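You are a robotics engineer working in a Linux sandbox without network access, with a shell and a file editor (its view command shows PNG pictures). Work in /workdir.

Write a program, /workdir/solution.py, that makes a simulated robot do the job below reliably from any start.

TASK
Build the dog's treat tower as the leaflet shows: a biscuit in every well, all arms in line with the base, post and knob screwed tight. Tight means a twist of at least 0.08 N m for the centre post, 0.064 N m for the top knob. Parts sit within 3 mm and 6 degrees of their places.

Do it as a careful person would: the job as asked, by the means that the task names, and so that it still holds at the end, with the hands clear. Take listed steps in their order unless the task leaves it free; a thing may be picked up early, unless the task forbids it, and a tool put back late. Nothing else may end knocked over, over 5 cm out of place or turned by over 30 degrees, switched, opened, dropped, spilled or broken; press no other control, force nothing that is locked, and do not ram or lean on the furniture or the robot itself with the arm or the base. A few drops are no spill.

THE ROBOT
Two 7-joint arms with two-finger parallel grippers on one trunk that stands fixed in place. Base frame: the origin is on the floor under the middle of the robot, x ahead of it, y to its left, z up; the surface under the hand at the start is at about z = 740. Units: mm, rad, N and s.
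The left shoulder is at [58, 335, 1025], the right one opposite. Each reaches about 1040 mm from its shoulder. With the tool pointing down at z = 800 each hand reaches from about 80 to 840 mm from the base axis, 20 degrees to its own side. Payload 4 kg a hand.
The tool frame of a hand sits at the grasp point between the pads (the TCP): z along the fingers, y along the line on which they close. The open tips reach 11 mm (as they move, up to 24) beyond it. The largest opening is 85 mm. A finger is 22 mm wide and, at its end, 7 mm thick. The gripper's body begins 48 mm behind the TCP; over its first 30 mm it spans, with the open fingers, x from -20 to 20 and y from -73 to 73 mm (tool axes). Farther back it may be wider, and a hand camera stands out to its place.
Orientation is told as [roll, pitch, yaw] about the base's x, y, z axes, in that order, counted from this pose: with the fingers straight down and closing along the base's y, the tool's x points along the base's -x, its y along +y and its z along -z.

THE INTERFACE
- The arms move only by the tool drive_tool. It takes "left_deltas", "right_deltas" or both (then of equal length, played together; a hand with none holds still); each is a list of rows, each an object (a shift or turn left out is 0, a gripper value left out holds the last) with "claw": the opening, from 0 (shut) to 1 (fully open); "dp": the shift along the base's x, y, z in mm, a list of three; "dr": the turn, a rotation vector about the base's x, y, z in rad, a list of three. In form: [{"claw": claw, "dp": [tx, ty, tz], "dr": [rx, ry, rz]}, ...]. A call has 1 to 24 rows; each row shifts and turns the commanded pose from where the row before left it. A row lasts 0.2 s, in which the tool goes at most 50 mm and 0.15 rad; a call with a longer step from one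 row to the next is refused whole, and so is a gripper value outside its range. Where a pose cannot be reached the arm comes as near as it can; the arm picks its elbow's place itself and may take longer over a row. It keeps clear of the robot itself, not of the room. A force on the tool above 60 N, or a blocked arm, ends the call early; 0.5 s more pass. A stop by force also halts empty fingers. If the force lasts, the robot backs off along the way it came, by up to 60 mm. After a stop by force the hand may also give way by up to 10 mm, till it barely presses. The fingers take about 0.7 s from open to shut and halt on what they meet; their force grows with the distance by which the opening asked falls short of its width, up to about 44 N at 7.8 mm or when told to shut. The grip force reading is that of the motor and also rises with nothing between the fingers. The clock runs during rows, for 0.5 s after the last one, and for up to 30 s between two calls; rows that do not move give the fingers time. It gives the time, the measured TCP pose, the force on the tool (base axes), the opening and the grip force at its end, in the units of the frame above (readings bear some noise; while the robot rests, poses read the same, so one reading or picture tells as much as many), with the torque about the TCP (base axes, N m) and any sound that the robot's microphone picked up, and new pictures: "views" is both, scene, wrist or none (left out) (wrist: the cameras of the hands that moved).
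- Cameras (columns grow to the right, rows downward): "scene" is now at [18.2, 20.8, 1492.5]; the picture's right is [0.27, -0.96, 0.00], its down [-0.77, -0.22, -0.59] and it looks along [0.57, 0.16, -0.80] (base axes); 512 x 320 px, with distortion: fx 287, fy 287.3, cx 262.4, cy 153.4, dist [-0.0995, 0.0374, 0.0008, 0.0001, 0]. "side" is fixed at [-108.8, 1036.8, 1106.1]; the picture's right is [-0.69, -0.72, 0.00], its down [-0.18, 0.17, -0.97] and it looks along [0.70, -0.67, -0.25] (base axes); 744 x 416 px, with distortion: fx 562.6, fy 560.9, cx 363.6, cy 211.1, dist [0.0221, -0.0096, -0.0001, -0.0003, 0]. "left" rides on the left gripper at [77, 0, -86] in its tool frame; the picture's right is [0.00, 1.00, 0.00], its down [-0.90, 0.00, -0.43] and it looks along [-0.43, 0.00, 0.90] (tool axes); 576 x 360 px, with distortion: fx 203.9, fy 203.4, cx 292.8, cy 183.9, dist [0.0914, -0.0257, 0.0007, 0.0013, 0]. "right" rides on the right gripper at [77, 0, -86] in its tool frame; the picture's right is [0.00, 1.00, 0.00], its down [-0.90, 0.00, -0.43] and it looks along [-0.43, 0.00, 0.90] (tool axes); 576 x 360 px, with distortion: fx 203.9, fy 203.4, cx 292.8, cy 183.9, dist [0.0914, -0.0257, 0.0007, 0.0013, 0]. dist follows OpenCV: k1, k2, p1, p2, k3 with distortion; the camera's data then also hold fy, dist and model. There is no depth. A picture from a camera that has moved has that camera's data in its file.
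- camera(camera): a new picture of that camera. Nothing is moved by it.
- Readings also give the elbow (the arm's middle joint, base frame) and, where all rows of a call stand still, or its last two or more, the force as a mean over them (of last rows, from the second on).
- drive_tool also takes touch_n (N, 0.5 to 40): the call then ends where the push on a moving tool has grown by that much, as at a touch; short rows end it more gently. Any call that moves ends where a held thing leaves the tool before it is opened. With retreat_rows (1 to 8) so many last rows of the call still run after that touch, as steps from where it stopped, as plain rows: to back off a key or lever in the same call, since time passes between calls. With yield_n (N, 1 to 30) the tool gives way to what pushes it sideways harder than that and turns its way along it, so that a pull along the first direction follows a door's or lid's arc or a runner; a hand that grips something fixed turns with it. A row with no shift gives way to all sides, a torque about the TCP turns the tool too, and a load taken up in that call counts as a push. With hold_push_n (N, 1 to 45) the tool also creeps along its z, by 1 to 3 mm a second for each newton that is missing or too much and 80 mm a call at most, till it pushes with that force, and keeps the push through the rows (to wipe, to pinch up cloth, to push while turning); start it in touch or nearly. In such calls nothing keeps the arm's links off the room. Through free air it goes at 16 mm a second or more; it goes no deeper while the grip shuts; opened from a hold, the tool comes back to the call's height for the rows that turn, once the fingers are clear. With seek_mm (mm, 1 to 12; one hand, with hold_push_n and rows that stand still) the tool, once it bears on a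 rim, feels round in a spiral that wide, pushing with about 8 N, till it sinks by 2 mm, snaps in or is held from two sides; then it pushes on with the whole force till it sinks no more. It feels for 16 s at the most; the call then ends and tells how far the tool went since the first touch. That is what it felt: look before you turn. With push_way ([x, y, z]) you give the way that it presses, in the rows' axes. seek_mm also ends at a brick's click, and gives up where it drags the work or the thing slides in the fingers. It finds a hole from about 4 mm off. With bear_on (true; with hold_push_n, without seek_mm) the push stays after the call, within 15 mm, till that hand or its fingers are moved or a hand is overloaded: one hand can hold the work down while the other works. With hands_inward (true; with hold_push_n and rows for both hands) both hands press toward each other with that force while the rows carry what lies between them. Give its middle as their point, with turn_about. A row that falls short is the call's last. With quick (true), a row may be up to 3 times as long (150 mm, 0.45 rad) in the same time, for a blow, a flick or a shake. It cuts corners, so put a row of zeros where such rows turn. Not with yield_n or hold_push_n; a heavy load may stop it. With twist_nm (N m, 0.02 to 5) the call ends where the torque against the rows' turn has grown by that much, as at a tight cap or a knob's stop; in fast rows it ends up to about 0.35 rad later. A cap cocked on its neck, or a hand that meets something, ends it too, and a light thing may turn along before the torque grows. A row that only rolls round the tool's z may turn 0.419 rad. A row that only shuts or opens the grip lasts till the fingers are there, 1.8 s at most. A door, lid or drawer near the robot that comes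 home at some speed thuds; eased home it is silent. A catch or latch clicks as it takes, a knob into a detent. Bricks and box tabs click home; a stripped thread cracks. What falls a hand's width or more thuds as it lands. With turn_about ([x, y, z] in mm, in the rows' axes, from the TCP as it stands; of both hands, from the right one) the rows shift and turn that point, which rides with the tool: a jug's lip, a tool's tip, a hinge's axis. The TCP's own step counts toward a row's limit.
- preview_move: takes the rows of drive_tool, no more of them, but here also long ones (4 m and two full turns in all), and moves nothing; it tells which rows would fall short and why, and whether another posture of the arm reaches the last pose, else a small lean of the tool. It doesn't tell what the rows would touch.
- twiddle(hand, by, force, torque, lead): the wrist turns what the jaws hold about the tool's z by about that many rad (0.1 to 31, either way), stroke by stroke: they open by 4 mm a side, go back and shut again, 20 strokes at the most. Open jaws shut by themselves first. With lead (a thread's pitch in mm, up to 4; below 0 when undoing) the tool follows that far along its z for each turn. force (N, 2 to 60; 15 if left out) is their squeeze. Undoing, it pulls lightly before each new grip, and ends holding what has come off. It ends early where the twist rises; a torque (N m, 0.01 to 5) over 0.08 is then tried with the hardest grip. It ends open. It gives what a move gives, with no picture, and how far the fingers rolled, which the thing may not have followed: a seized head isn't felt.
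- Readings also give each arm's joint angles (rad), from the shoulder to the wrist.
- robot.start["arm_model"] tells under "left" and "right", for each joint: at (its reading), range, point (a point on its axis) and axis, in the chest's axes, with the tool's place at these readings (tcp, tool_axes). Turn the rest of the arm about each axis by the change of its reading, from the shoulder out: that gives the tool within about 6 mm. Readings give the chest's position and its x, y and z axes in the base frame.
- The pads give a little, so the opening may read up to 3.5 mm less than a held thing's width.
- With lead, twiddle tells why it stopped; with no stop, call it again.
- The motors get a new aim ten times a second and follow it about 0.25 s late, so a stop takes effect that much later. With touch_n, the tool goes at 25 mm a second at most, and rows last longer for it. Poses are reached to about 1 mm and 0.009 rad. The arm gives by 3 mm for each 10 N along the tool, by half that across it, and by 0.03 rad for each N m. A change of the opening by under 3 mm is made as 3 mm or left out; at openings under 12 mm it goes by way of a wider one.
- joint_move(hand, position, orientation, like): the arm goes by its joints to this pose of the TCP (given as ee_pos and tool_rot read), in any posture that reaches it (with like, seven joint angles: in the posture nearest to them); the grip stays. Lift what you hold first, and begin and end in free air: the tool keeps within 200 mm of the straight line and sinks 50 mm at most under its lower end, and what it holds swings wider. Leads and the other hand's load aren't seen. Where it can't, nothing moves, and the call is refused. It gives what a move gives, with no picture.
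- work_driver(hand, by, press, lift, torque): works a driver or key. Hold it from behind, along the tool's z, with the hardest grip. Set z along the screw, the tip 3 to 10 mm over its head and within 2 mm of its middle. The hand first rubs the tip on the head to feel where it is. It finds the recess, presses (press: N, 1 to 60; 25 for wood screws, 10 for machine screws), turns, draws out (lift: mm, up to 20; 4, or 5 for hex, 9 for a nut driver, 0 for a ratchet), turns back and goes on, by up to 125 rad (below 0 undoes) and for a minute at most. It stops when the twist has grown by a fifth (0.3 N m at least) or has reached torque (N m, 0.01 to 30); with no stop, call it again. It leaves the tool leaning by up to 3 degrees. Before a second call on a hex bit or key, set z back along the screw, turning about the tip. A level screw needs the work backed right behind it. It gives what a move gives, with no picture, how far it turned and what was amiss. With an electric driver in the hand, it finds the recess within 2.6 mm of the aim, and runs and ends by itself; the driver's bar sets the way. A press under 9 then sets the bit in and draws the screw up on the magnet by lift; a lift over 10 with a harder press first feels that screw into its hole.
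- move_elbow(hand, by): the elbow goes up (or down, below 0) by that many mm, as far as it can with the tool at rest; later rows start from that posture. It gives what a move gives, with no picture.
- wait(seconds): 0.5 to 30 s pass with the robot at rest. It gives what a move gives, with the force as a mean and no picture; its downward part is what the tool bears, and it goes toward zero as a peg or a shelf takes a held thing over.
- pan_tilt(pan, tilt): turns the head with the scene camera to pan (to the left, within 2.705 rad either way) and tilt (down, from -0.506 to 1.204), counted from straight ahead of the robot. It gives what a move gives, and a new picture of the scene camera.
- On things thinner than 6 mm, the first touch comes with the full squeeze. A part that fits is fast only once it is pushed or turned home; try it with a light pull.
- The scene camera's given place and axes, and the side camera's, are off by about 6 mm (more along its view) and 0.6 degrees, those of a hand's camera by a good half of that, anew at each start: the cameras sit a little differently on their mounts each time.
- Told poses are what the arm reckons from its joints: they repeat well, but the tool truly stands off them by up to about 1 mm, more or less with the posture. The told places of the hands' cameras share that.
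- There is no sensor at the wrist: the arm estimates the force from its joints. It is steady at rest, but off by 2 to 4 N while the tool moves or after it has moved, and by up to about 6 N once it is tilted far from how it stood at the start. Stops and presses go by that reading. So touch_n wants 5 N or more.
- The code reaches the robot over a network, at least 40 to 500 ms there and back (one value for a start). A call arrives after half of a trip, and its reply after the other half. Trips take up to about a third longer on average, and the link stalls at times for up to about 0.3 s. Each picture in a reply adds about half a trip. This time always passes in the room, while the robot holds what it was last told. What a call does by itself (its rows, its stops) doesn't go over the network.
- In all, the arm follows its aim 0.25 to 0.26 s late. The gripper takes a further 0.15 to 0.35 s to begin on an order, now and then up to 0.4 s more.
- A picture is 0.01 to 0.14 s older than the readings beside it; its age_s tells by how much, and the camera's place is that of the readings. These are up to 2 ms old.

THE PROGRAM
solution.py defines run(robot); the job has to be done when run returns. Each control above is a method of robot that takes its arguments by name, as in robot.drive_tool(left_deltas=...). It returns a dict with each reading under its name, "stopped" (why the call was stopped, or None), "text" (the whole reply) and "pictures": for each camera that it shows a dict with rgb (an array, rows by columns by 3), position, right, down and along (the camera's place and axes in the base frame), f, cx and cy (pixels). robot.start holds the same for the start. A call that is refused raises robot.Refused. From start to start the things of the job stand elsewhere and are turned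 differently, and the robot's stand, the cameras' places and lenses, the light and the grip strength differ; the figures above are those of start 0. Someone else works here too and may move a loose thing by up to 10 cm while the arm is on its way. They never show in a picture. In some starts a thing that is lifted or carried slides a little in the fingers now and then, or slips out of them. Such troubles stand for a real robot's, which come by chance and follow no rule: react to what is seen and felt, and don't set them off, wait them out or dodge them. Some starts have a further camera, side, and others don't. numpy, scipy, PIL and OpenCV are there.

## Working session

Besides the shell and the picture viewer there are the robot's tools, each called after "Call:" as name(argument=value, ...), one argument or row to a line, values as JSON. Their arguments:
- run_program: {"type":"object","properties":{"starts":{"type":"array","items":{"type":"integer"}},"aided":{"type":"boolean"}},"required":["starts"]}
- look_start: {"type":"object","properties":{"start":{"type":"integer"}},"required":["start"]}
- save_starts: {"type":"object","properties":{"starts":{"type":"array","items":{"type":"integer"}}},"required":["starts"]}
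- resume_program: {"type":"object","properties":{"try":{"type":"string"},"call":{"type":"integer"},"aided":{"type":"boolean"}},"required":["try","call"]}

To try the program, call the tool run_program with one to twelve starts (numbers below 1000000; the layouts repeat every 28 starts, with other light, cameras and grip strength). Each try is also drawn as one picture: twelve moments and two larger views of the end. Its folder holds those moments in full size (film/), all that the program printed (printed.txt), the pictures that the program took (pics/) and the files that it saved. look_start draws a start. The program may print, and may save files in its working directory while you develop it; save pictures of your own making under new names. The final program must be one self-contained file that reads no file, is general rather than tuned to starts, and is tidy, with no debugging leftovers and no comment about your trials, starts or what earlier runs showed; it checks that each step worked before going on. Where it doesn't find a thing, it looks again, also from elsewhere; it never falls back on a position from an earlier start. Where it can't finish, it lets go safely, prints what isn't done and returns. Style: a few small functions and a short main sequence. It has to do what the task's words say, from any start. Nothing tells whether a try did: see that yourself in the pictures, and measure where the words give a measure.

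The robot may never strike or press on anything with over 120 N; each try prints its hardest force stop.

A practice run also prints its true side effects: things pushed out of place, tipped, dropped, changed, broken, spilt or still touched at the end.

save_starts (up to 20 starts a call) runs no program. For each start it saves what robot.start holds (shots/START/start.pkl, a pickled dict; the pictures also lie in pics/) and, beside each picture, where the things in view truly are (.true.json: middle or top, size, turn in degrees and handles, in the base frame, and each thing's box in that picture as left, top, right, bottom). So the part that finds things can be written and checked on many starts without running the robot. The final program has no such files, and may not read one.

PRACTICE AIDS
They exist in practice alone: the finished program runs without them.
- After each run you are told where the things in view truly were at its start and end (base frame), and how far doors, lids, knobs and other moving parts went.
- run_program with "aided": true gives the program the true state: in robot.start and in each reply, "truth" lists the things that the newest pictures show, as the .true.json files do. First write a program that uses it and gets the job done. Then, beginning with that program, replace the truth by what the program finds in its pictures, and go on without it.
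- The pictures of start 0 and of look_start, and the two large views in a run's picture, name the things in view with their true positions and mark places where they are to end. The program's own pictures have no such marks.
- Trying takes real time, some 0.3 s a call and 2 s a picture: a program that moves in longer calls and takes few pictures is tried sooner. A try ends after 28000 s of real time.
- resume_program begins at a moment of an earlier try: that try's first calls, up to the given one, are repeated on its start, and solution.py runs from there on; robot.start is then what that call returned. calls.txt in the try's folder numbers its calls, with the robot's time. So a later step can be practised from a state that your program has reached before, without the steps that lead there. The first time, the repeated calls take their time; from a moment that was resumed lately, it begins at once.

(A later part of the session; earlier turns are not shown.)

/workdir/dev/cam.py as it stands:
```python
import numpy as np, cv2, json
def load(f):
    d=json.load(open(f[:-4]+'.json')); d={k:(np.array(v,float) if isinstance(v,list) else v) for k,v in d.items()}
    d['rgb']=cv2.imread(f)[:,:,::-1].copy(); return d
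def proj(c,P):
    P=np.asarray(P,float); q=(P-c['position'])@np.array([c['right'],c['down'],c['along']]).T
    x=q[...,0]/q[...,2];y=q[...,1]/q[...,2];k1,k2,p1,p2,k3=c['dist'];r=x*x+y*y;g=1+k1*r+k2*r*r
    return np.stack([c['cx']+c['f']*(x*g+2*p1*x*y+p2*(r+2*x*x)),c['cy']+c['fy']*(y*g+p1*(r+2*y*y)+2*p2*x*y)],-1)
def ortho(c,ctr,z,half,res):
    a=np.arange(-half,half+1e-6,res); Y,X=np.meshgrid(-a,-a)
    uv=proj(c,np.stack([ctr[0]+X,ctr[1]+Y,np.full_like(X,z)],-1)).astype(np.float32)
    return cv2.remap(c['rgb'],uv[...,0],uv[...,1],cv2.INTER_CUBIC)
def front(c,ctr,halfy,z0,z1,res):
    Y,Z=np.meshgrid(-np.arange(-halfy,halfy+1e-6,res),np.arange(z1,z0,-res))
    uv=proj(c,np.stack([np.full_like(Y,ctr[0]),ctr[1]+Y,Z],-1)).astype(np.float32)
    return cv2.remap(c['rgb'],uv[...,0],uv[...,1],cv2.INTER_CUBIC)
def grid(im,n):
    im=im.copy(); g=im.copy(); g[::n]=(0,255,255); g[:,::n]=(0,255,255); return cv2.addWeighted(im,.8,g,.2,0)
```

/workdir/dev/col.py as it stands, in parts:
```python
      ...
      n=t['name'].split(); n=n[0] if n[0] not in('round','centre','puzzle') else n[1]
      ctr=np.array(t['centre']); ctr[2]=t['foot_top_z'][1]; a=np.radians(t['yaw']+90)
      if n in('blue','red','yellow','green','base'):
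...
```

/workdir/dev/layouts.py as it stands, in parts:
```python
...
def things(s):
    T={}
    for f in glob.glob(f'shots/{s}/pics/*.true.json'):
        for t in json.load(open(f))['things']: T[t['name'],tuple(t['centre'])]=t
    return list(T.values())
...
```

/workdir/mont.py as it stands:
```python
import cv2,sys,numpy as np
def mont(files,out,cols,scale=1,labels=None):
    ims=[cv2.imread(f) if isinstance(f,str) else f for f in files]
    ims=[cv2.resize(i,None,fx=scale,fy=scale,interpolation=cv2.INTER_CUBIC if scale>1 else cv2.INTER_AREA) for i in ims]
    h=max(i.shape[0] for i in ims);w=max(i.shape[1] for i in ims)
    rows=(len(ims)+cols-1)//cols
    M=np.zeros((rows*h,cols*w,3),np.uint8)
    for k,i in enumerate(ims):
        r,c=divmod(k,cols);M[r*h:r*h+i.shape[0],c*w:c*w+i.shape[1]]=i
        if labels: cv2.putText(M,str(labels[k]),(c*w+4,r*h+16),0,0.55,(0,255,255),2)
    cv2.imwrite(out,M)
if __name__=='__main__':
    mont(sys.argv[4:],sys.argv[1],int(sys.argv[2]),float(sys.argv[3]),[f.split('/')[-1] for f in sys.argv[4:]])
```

View /workdir/v/a.png

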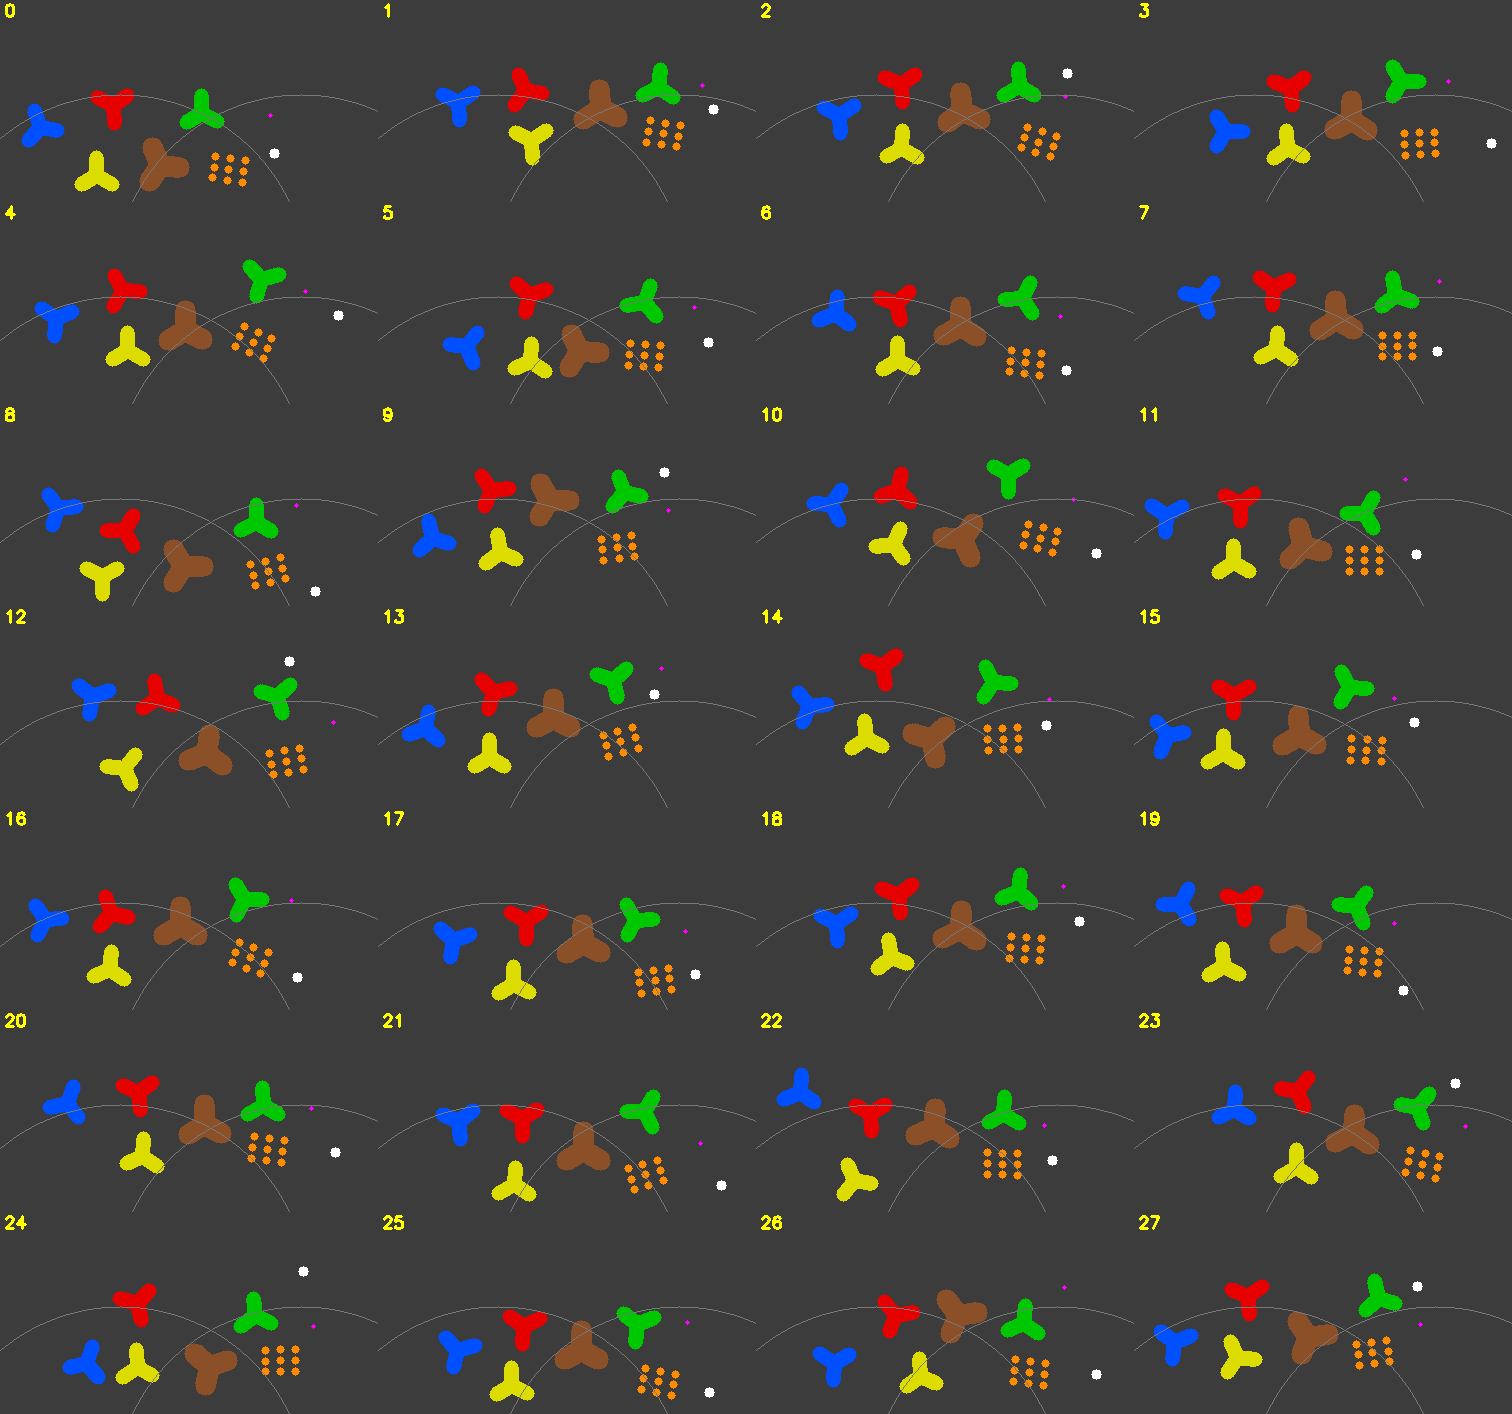

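```bash
mkdir -p /workdir/src && cd /workdir && cat > src/a_parts.py <<'E'
"""Builds the dog's treat tower with two arms and their hand cameras. Units: mm, rad, N."""
from collections import namedtuple

import cv2
import numpy as np
from scipy.spatial.transform import Rotation

TABLE = 740.0
UP = np.array([0.0, 0.0, 1.0])
THIRD = 2 * np.pi / 3
MOUNT = np.array([76.9, 0.0, -85.8])                # hand camera in the tool frame
MOUNT_AXES = np.array([[0, 1, 0], [-0.9025, 0, -0.4307], [-0.4307, 0, 0.9025]]).T


class Failed(Exception):
    """A step that could not be done."""


# ---------------------------------------------------------------- geometry

def unit(angle):
    return np.array([np.cos(angle), np.sin(angle), 0.0])


def wrap(angle, period=2 * np.pi):
    return (angle + period / 2) % period - period / 2


def gap(a, b):
    """Distance on the table."""
    return np.hypot(a[0] - b[0], a[1] - b[1])


def at_height(point, z):
    return np.array([point[0], point[1], z], float)


def frame(axes, origin):
    pose = np.eye(4)
    pose[:3, :3], pose[:3, 3] = axes, origin
    return pose


def nudge(values):
    """The pose of a shift and a rotation vector."""
    return frame(Rotation.from_rotvec(values[3:6]).as_matrix(), values[:3])


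def level_pose(origin, yaw=0.0):
    return nudge([*origin, 0, 0, yaw])


def tool_pose(origin, yaw, tilt, roll=0.0):
    """A positive tilt raises the camera's side of the hand."""
    return frame(Rotation.from_euler("xyz", [roll, tilt, yaw]).as_matrix() * [-1, 1, -1], origin)


def place_of(pose):
    return pose[:3, 3]


def yaw_of(pose):
    return np.arctan2(pose[1, 0], pose[0, 0])


def transform(pose, points):
    return points @ pose[:3, :3].T + pose[:3, 3]


# ---------------------------------------------------------------- shapes

def rings(*sections, centre=(0, 0, 0)):
    """Points round a convex body that has these (radius, height) sections."""
    circle = np.array([unit(a) for a in np.linspace(0, 2 * np.pi, 40, endpoint=False)])
    return np.vstack([circle * r + UP * z + centre for r, z in sections])


def star(length, radius, height):
    """Three round-ended arms, the first along x."""
    end = (radius, 0), (radius, height)
    return [np.vstack([rings(*end), rings(*end, centre=unit(k * THIRD) * length)]) for k in range(3)]


def box(xs, ys, zs):
    return np.array([[x, y, z] for x in xs for y in ys for z in zs], float)


def finger_reach(opening):
    """How far the fingertips stand beyond the TCP."""
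    return np.sqrt(57 ** 2 - (opening / 2 - 6) ** 2) - 33


def hand_shape(opening):
    """Convex pieces of the gripper in the tool frame."""
    y, tip = opening / 2, finger_reach(opening)
    pad = box((-11, 11), (y, y + 8), (tip - 38, tip))
    link = np.vstack([box((-19, 19), (y + 2, y + 22), (tip - 42,)), box((-20, 20), (10, y + 32), (-78,))])
    return [pad, link, pad * [1, -1, 1], link * [1, -1, 1], box((-20, 20), (-40, 40), (-78, -48))]


# A part's origin is the middle of its underside; its shape is a list of convex pieces.
Part = namedtuple("Part", "name colour shape height width arm")
BASE = Part("base", "wood", star(72, 36, 30), 30, 72, 72)
BLUE = Part("blue tier", "blue", star(66, 27, 20), 20, 54, 66)
YELLOW = BLUE._replace(name="yellow tier", colour="yellow")
RED = BLUE._replace(name="red tier", colour="red")
COVER = Part("green cover", "green", star(66, 27, 12), 12, 54, 66)
BISCUIT = Part("biscuit", "biscuit", [rings((13, 0), (13, 13))], 13, 26, 0)
RING = Part("spacer ring", "white", [rings((18, 0), (18, 10))], 10, 36, 0)
KNOB = Part("top knob", "orange", [rings((21, 0), (21, 20), (16.5, 24))], 24, 42, 0)
POST = Part("centre post", "white", [rings((8, 8), (8, 89), (7, 90))], 102, 16, 0)
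HOLDER = Part("post holder", "biscuit", [rings((33, 0), (33, 28))], 28, 66, 0)

# Ranges of hue (degrees), saturation and brightness (the table's is 1).
COLOURS = {
    "table": ((-60, 300), (0, 0.36), (0.3, 1.7)),
    "white": ((-60, 300), (0, 0.22), (1.7, 99)),
    "wood": ((4, 40), (0.17, 0.75), (0.3, 2.6)),
    "biscuit": ((17, 39), (0.38, 0.78), (1.3, 99)),
    "orange": ((8, 38), (0.66, 1), (1.0, 99)),
    "yellow": ((41, 66), (0.42, 1), (0.7, 99)),
    "green": ((85, 160), (0.22, 1), (0.4, 99)),
    "blue": ((205, 245), (0.48, 1), (0.4, 99)),
    "red": ((-25, 9), (0.48, 1), (0.4, 99)),
}

E
cat > src/b_vision.py <<'E'

# ---------------------------------------------------------------- seeing

class View:
    """A hand camera's picture, with the camera's pose and the pixels that nothing hides."""

    def __init__(self, picture, opening, mount_error, table_colour=None):
        self.lens = picture
        told = frame(np.array([picture[k] for k in ("right", "down", "along")]).T, picture["position"])
        self.camera = told @ mount_error
        self.tool = told @ np.linalg.inv(frame(MOUNT_AXES, MOUNT))
        self.rgb = np.asarray(picture["rgb"], np.float32)
        self.free = np.ones(self.rgb.shape[:2], np.float32)
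        self.hide(hand_shape(opening), self.tool)
        if table_colour is None:
            rows, columns = self.free.shape
            table_colour = np.median(self.rgb[rows // 4:rows * 3 // 5, columns // 4:columns * 3 // 4], (0, 1))
        self.table_colour = table_colour
        balanced = cv2.GaussianBlur(self.rgb, (0, 0), 0.7) / table_colour * [0.93, 0.97, 1.1]
        self.hsv = cv2.cvtColor(balanced.astype(np.float32), cv2.COLOR_RGB2HSV)
        self.hsv[..., 0] = (self.hsv[..., 0] + 60) % 360 - 60

    def mask(self, colour):
        low, high = np.array(COLOURS[colour]).T
        return np.all((self.hsv >= low) & (self.hsv <= high), axis=2).astype(np.float32)

    def rays(self, points):
        local = transform(np.linalg.inv(self.camera), points)
        return local[..., :2] / np.maximum(local[..., 2:], 5.0)

    def project(self, points):
        x, y = np.moveaxis(self.rays(points), -1, 0)
        k1, k2, p1, p2, _ = self.lens["dist"]
        r = np.minimum(x * x + y * y, 3.0)
        gain = 1 + k1 * r + k2 * r * r
        u = x * gain + 2 * p1 * x * y + p2 * (r + 2 * x * x)
        v = y * gain + 2 * p2 * x * y + p1 * (r + 2 * y * y)
        return np.stack([self.lens["cx"] + self.lens["f"] * u, self.lens["cy"] + self.lens["fy"] * v], -1)

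    def contour(self, piece):
        """Points on the outline of a convex piece, and the outline's direction there."""
        rays = self.rays(piece).astype(np.float32)
        order = cv2.convexHull(rays, returnPoints=False).ravel()
        order = np.append(order, order[0])
        run = np.append(0, np.cumsum(np.linalg.norm(np.diff(rays[order], axis=0), axis=1))) * self.lens["f"]
        marks = np.linspace(0, run[-1], int(np.clip(run[-1] / 2.5, 24, 400)), endpoint=False)
        points, ahead = (np.array([np.interp(m, run, c) for c in piece[order].T]).T for m in (marks, marks + 0.1))
        return points, ahead

    def silhouette(self, shape, pose):
        image = np.zeros(self.free.shape, np.uint8)
        for piece in shape:
            pixels = np.clip(self.project(self.contour(transform(pose, piece))[0]), -9999, 9999)
            cv2.fillPoly(image, [np.round(pixels * 16).astype(np.int32)], 1, shift=4)
        return image

    def hide(self, shape, pose):
        """Leaves out the pixels that this body covers."""
        self.free *= 1 - cv2.dilate(self.silhouette(shape, pose), np.ones((7, 7), np.uint8))

    def plan(self, image, grid):
        """The image as it lies on a grid of points."""
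        return sample(image * self.free, self.project(grid))


def sample(image, pixels):
    return cv2.remap(image, pixels.astype(np.float32), None, cv2.INTER_LINEAR)


def table_grid(centre, half, step, z):
    ticks = np.arange(-half, half + step / 2, step)
    xs, ys = np.meshgrid(centre[0] + ticks, centre[1] + ticks, indexing="ij")
    return np.stack([xs, ys, np.full_like(xs, z)], -1)


def rim_distance(part, offsets, yaw):
    """How far these points, counted from the part's middle, lie outside its footprint."""
    distances = []
    for k in range(3):
        way = unit(yaw + k * THIRD)[:2]
        along = np.clip(offsets[..., :2] @ way, 0, part.arm)
        distances.append(np.linalg.norm(offsets[..., :2] - along[..., None] * way, axis=-1))
    return np.min(distances, axis=0) - part.width / 2


def search(view, part, centre, half, z):
    """Rough poses of the part at height z, the best first, by matching its footprint."""
    step = 4.0 if part.arm else 2.0
    grid = table_grid(centre, half, step, z + part.height / 2)
    seen = view.plan(view.mask(part.colour), grid)
    offsets = table_grid((0, 0), 4 * np.ceil((part.arm + part.width / 2 + 16) / 4), step, 0)
    yaws, scores = np.arange(0, THIRD if part.arm else 0.01, 0.1), []
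    for yaw in yaws:
        rim = rim_distance(part, offsets, yaw)
        bore = rim < -12 if part is RING else np.zeros(rim.shape, bool)
        inside, outside = (rim < -1) & ~bore, (rim > 5) & (rim < 13)
        kernel = inside / inside.sum() - outside / outside.sum() - 0.3 * bore / max(bore.sum(), 1)
        scores.append(cv2.filter2D(seen, -1, kernel.astype(np.float32), borderType=cv2.BORDER_CONSTANT))
    best, poses = np.max(scores, axis=0), []
    while best.max() > 0.4 and len(poses) < 14:
        i, j = np.unravel_index(best.argmax(), best.shape)
        poses.append(level_pose(at_height(grid[i, j], z), yaws[np.argmax([s[i, j] for s in scores])]))
        best[np.linalg.norm(grid - grid[i, j], axis=-1) < 0.8 * part.width + part.arm] = 0
    return poses


def edges(view, part, pose, mask, span):
    """The part's visible outline: its points, their normals in the picture, where the
    picture has the edge of the part's colour along each, and how clear that edge is."""
    contours = [view.contour(transform(pose, piece)) for piece in part.shape]
    points, ahead = (np.vstack(c) for c in zip(*contours))
    pixels = view.project(points)
    normals = (view.project(ahead) - pixels)[:, ::-1] * [1, -1]
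    normals /= np.linalg.norm(normals, axis=1, keepdims=True) + 1e-9
    clear = view.free * (1 - view.silhouette(part.shape, pose))
    keep = sample(clear, (pixels + 2.5 * normals)[:, None])[:, 0] > 0.9
    if not keep.any():
        return points[keep], normals[keep], pixels[keep], np.zeros(0)
    points, pixels, normals = points[keep], pixels[keep], normals[keep]
    steps = np.arange(-span - 4, span + 4.1, 0.5)
    lines = pixels[:, None] + steps[:, None] * normals[:, None]
    member = cv2.blur(sample(mask, lines), (5, 1))
    colours = cv2.GaussianBlur(sample(view.rgb, lines), (7, 1), 1.2)
    slope = np.linalg.norm(colours[:, 9:-7] - colours[:, 7:-9], axis=2)
    change = np.clip(member[:, 3:-13] - member[:, 13:-3], 0, 1) * (sample(view.free, lines)[:, 8:-8] > 0.9)
    peak = np.clip((slope * change ** 2).argmax(axis=1), 1, slope.shape[1] - 2)
    rows = np.arange(len(peak))
    a, b, c = (slope[rows, peak + k] for k in (-1, 0, 1))
    shift = steps[8 + peak] + np.clip(0.25 * (c - a) / np.maximum(2 * b - a - c, 1e-3), -0.75, 0.75)
    return points, normals, pixels + shift[:, None] * normals, change[rows, peak] * np.minimum(b / 8, 1)


def fit(views, part, start, spread, mount_spread=(0,) * 6):
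    """Fits the part's outline to the pictures. The spreads tell how far the part (in its own axes)
    and the camera may be off. Returns the pose, the share of the outline that fits, and the
    correction to the camera."""
    scale = np.array([*spread, *mount_spread, 0.4])
    values, loose = np.zeros(13), np.flatnonzero(scale)
    masks, cameras = [v.mask(part.colour) for v in views], [v.camera for v in views]

    def pose_for(trial):
        for view, camera in zip(views, cameras):
            view.camera = camera @ nudge(trial[6:12])
        return start @ nudge(trial)

    def misses(trial):
        move = pose_for(trial) @ np.linalg.inv(pose)
        return np.concatenate([((found - view.project(transform(move, points))) * normals).sum(axis=1) - trial[12]
                               for view, (points, normals, found, _) in zip(views, outlines)])

    for span in (12, 12, 8, 5, 3, 2, 2):
        pose = pose_for(values)
        outlines = [edges(view, part, pose, mask, span) for view, mask in zip(views, masks)]
        clarity = np.concatenate([o[3] for o in outlines])
        for _ in range(3):
            miss = misses(values)
            slopes = np.array([(miss - misses(values + 0.01 * scale * np.eye(13)[k])) / 0.01 for k in loose])
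            weighted = slopes * clarity / (1 + (miss * 4 / span) ** 2)
            step = np.linalg.solve(weighted @ slopes.T + np.eye(len(loose)),
                                   weighted @ miss - values[loose] / scale[loose])
            values[loose] += step * scale[loose]
    share = np.sum((np.abs(misses(values)) < 1.3) & (clarity > 0.3)) / max(len(clarity), 20)
    pose_for(np.zeros(13))
    fit.last = values, miss, clarity
    return start @ nudge(values), share, nudge(values[6:12])

E
cat > dev/vis.py <<'E'
import sys,json,glob,numpy as np,cv2,time
sys.path[:0]=['.','dev']
exec(open('src/a_parts.py').read()+open('src/b_vision.py').read())
from cam import load
from mont import mont
def draw(view,items,z=2):
    im=cv2.resize(view.rgb.astype(np.uint8)[:,:,::-1],None,fx=z,fy=z,interpolation=cv2.INTER_CUBIC)
    im=cv2.convertScaleAbs(im,alpha=1.3)
    cs,_=cv2.findContours(cv2.resize((view.free<.5).astype(np.uint8),None,fx=z,fy=z),cv2.RETR_LIST,cv2.CHAIN_APPROX_NONE); cv2.drawContours(im,cs,-1,(255,0,255),1)
    for part,pose in items:
        P,n,f,c=edges(view,part,pose,view.mask(part.colour),2)
        for u,ff,cc in zip(view.project(P),f,c):
            ok=cc>.3 and np.linalg.norm(u-ff)<1.3
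            cv2.circle(im,tuple(np.round((u+.5)*z-.5).astype(int).tolist()),0 if z<3 else 1,(255,255,0) if ok else (0,0,255),-1)
    return im
def classes(view):
    out=np.zeros(view.rgb.shape,np.uint8)
    for k,c in dict(table=(60,60,60),white=(255,255,255),wood=(30,60,120),biscuit=(140,190,240),orange=(0,120,255),yellow=(0,255,255),green=(0,200,0),blue=(255,0,0),red=(0,0,255)).items(): out[view.mask(k)>0]=c
    return out
def truth(s):
    T={}
    for f in glob.glob(f'shots/{s}/pics/*.true.json'):
        for t in json.load(open(f))['things']: T[t['name'],tuple(t['centre'])]=t
    out=[]
    for t in T.values():
        a=np.radians(t['yaw']+90); c=np.array([*t['centre'][:2],t['foot_top_z'][0]])
        if t['size'][0]>100: c=c-unit(a)*(18 if 'base' in t['name'] else 16.5)
        out.append((t['name'],c,a))
    return out
FLAT=(8,8,0,0,0,0.1)
E
cat > dev/t1.py <<'E'
exec(open('dev/vis.py').read())
ims=[];tc={}
for cam in('left','right'): tc[cam]=View(load(f'runs/003_start0/pics/000_{cam}.png'),85,np.eye(4)).table_colour
print(tc)
T=truth(0)
for f in sorted(glob.glob('runs/003_start0/pics/*_left.png')+glob.glob('runs/003_start0/pics/*_right.png')):
    cam=f.split('_')[-1][:-4]; v=View(load(f),85,np.eye(4),tc[cam]); items=[];t0=time.time(); s=''
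    for part in (BASE,BLUE,YELLOW,RED,COVER,RING,KNOB,HOLDER,BISCUIT):
        for p in search(v,part,place_of(v.camera),400,744 if part is BISCUIT else 740)[:9 if part is BISCUIT else 2]:
            if part is HOLDER: part=POST; p=p@nudge([0,0,4,0,0,0])
            p,q,_=fit([v],part,p,FLAT); items.append((part,p))
            c=[t for t in T if part.name in t[0]]; c=min(c,key=lambda t:gap(t[1],place_of(p))) if c else (0,np.zeros(3),0)
            s+=f" {part.name[:4]} q{q:.2f} {np.round(place_of(p)-c[1],1)[:2]} d{fit.last[0][12]:.1f}" if part is not BISCUIT or len(items)%4==0 else ''
    print(f[-14:],round(time.time()-t0,1),s); ims.append(draw(v,items,1)); ims.append(classes(v))
mont(ims[:16],'v/a.png',4,.8); mont(ims[16:],'v/b.png',4,.8)
E
python3 dev/t1.py
```

```text
{'left': array([42., 47., 53.], dtype=float32), 'right': array([42., 46., 53.], dtype=float32)}
s/000_left.png 0.8  base q0.99 [-2.8 -0.9] d0.1 blue q0.99 [-0.6  4.1] d0.1 yell q0.99 [-2.5  2.2] d0.2 red  q1.00 [-0.8  0.8] d-0.0 gree q0.95 [-1.8 -1.9] d-0.1 cent q0.00 [-116.   440.9] d0.0 bisc q0.68 [-2.8 -0.6] d-0.2 bisc q0.75 [-2.9 -0.6] d-0.2
/000_right.png 0.8  base q0.94 [ 5.2 10.4] d0.2 gree q1.00 [8.8 7.3] d0.3 spac q1.00 [5.9 1.4] d0.2 spac q0.38 [  9.1 243.8] d0.0 top  q0.59 [ 543.2 -353.1] d-0.1 cent q0.05 [-192.1  355.1] d0.0 cent q0.00 [-104.7  465.8] d0.0 bisc q1.00 [3.3 4.4] d-0.2 bisc q1.00 [6.  3.5] d-0.5 bisc q1.00 [5.3 4.8] d-0.4
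s/002_left.png 0.4  blue q1.00 [-3.5  1.5] d-0.1 red  q0.99 [-4.   0.5] d-0.3 gree q0.99 [-4.5  0.5] d-0.4
s/004_left.png 0.5  red  q0.98 [-4.3  0.7] d0.1 spac q0.36 [326.7 339.3] d-0.1 top  q0.18 [944.3 415.6] d-0.1 bisc q0.33 [416.3 305.5] d-0.1
s/007_left.png 0.4  spac q0.39 [325.7 342.1] d-0.1 top  q0.19 [947.8 444.9] d-0.1
s/011_left.png 0.4  yell q0.71 [45.9 76.9] d0.6
s/013_left.png 0.5  base q0.69 [-4.  -8.1] d0.1 yell q0.77 [45.1 76.8] d0.7 spac q0.27 [-197.4  425. ] d-0.0 spac q0.29 [-197.8  883.3] d-0.0
s/015_left.png 0.7  base q0.88 [-2.4  0.3] d1.2 cent q0.00 [-196.7  387.7] d0.0 bisc q0.58 [-1.5 -2.1] d-0.2 bisc q0.21 [ 32.9 233.1] d-0.0
s/018_left.png 0.7  base q0.67 [-2.4  1. ] d1.0 spac q0.24 [ 16.7 224.5] d-0.1 cent q0.00 [-114.3  443.6] d0.0 cent q0.02 [-208.7  390.1] d0.0 bisc q0.60 [-1.1 -5.4] d-0.3 bisc q0.13 [  6.9 182.9] d0.0
/022_right.png 0.6  gree q0.69 [ 4.5 11.2] d0.6 spac q0.81 [0.5 2.3] d0.2 spac q0.21 [352.4 388.7] d-0.0 top  q0.62 [ 539.2 -353.2] d0.0 cent q0.76 [5.  2.7] d0.4 bisc q0.37 [ 195.7 -112.2] d0.0
/024_right.png 0.7  gree q0.93 [ 3.5 11.3] d1.0 spac q0.46 [346.7  20.7] d0.1 cent q0.65 [-3.6  2.6] d0.1 cent q0.00 [ 27.8 -31.9] d0.0 bisc q0.39 [206.7 -65.7] d-0.1
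/027_right.png 0.7  gree q0.32 [86.5 28.2] d-0.2 spac q0.44 [ 226.5 -167.3] d-0.2 spac q0.58 [296.8  21.6] d-0.5 cent q0.00 [103.8 -32.8] d0.0 cent q0.04 [-37.4   2.9] d-0.3 bisc q0.23 [ 133.3 -102.7] d-0.0 bisc q0.24 [236.8 -23.4] d-0.1
/029_right.png 0.8  gree q0.85 [ 5.2 14.4] d-0.0 spac q1.00 [4.4 4.8] d0.8 top  q0.58 [ 542.3 -352.5] d-0.1 cent q0.33 [-8.7 -0.3] d-0.2 cent q0.00 [-136.9 -137.9] d0.0 bisc q0.65 [0.8 7.6] d-0.4 bisc q0.81 [ 1.9 11.8] d0.0
/032_right.png 0.6  spac q1.00 [5.3 3. ] d1.5 top  q0.46 [ 542.9 -355.8] d0.1 cent q0.01 [-136.8 -135.8] d0.0 cent q0.00 [-185.2  101.4] d0.0 bisc q0.31 [  48.4 -235.8] d0.1
/035_right.png 0.5  spac q1.00 [5.  8.1] d1.1 top  q0.92 [ 541.9 -349.8] d-0.7
/038_right.png 0.8  gree q0.59 [17.1 24.3] d0.1 spac q1.00 [ 7.6 10.7] d1.1 spac q1.00 [ 7.7 10.7] d1.1 top  q0.70 [ 544.3 -350.9] d-0.2 top  q0.72 [ 544.6 -350.9] d-0.1 cent q0.00 [-113.4 -131.1] d0.0 cent q0.08 [77.7 98.8] d-0.0 bisc q0.36 [  64.9 -218. ] d0.2 bisc q0.45 [268.  -98.9] d0.1 bisc q0.44 [  58.8 -215.6] d0.3
/040_right.png 0.8  base q0.54 [28.   7.5] d0.4 spac q0.96 [ 6.4 -1.7] d0.7 top  q0.89 [ 543.9 -358.1] d0.1 cent q0.00 [-169.   361.1] d0.0 cent q0.02 [-164.4  209.8] d0.0 bisc q1.00 [4.  5.9] d-0.5 bisc q1.00 [6.7 3.5] d-0.6
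/042_right.png 0.7  spac q0.32 [ -3.  130.7] d-0.2 spac q1.00 [ 5.7 -3.5] d0.6 bisc q0.95 [2.5 3.1] d-0.4 bisc q0.93 [6.4 2.7] d-0.5
```

View /workdir/v/b.png

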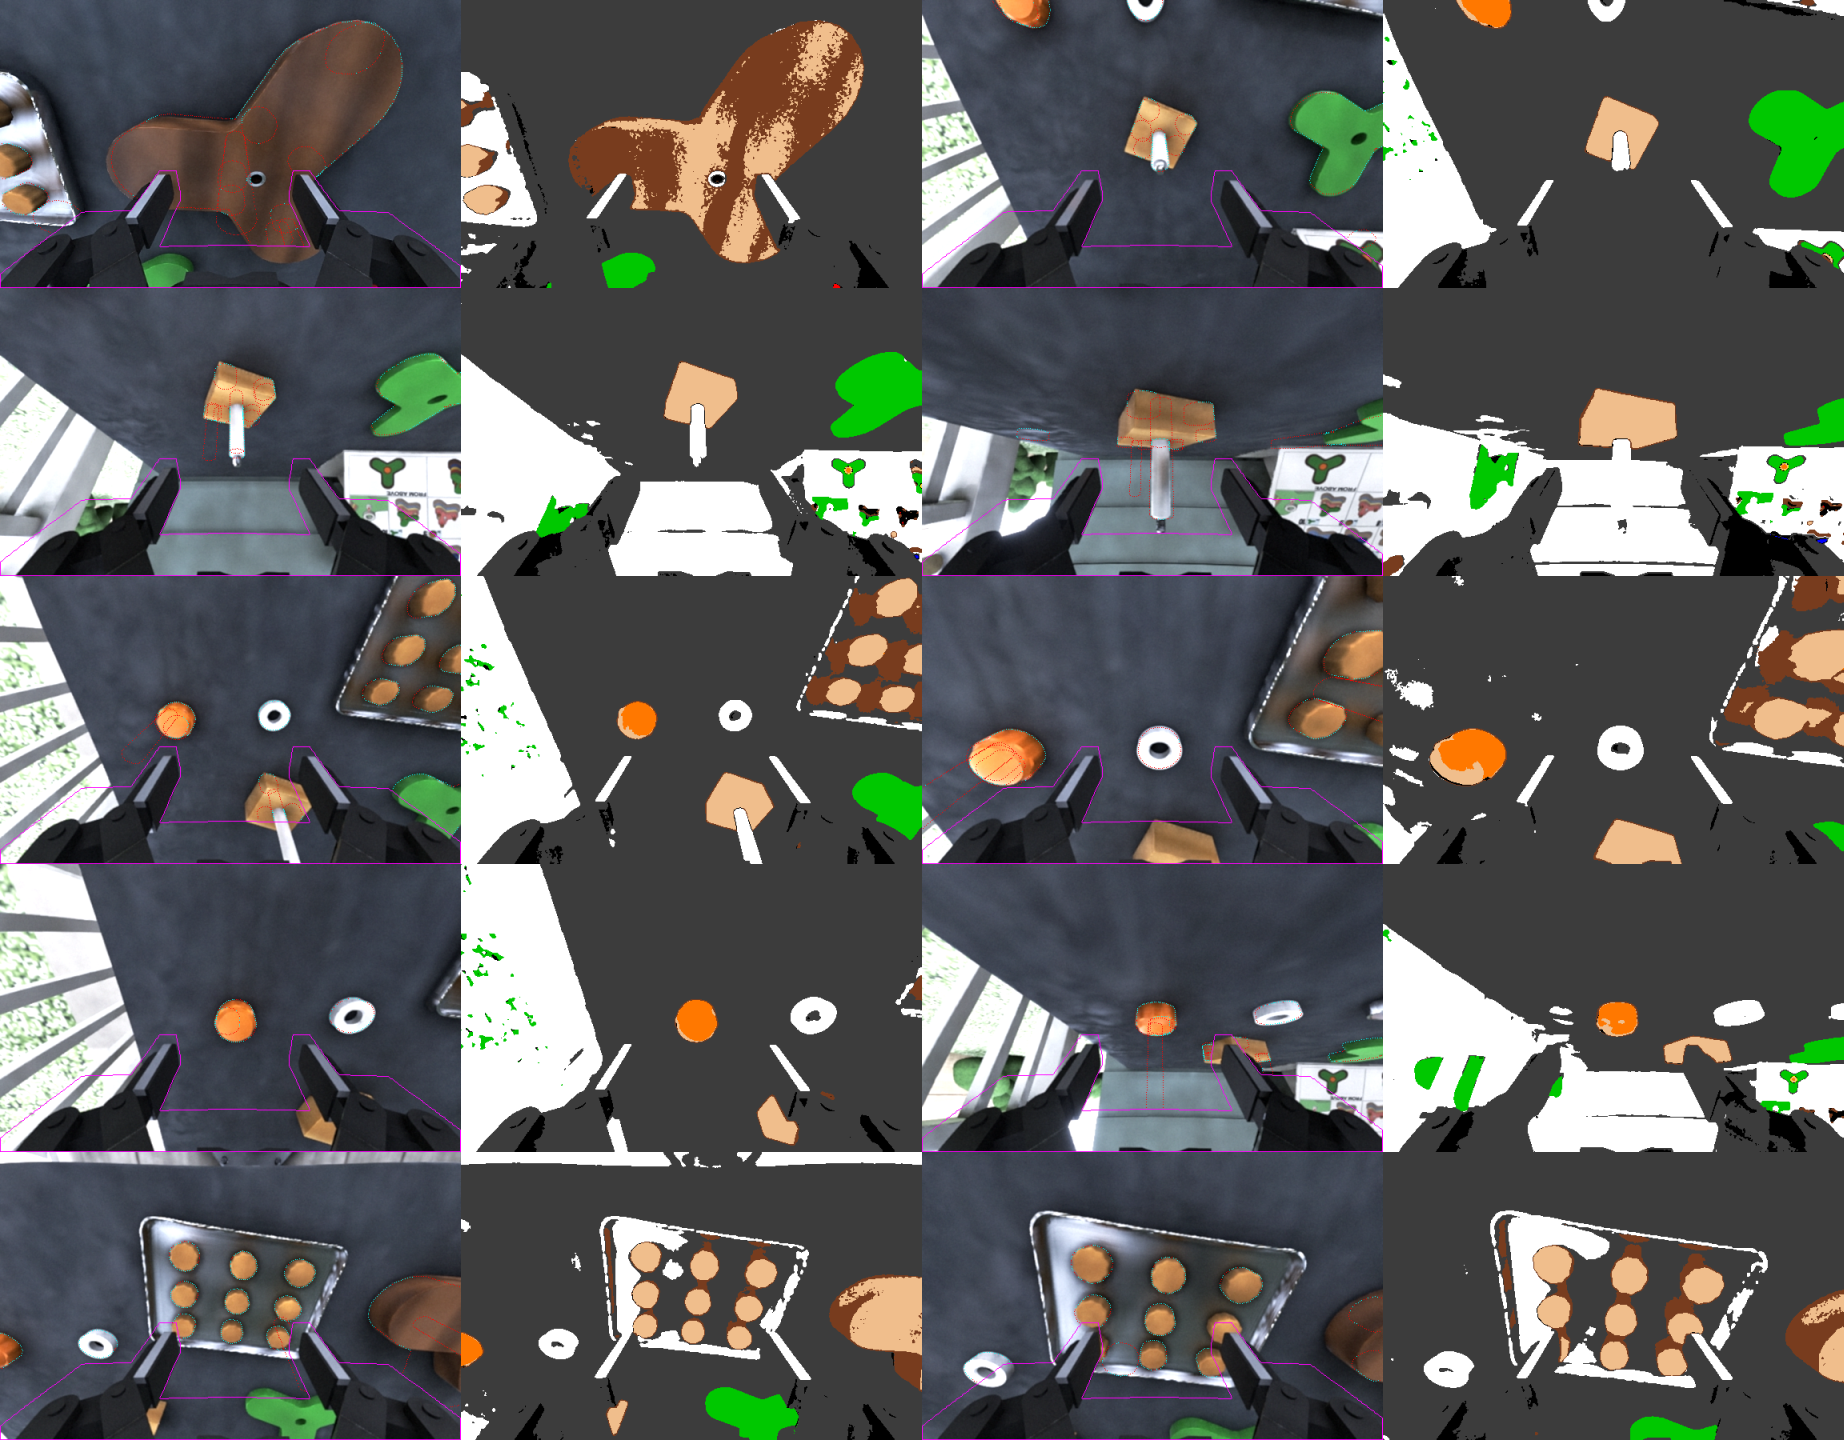

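```bash
cd /workdir && cat > dev/t2.py <<'E'
exec(open('dev/vis.py').read())
def crop(f,c,h=45,z=4):
    im=cv2.imread(f); x,y=c; y=min(y,360-h)
    return cv2.convertScaleAbs(cv2.resize(im[y-h:y+h,x-h:x+h],None,fx=z,fy=z,interpolation=cv2.INTER_CUBIC),alpha=1.2)
import os
fs=sorted(glob.glob('runs/009_start0/pics/*_right.png'))[:5]+sorted(glob.glob('runs/004_start0/pics/0[1-9]*_right.png'))[:7]
mont(fs,'v/a.png',3,1,[f[5:8]+f[-14:] for f in fs])
mont([crop('runs/003_start0/pics/035_right.png',(295,196)),crop('runs/003_start0/pics/038_right.png',(292,195)),crop('runs/003_start0/pics/032_right.png',(105,225),50,4),crop('runs/003_start0/pics/022_right.png',(298,180))],'v/b.png',4)
E
python3 dev/t2.py
```

```text
(no output)
```

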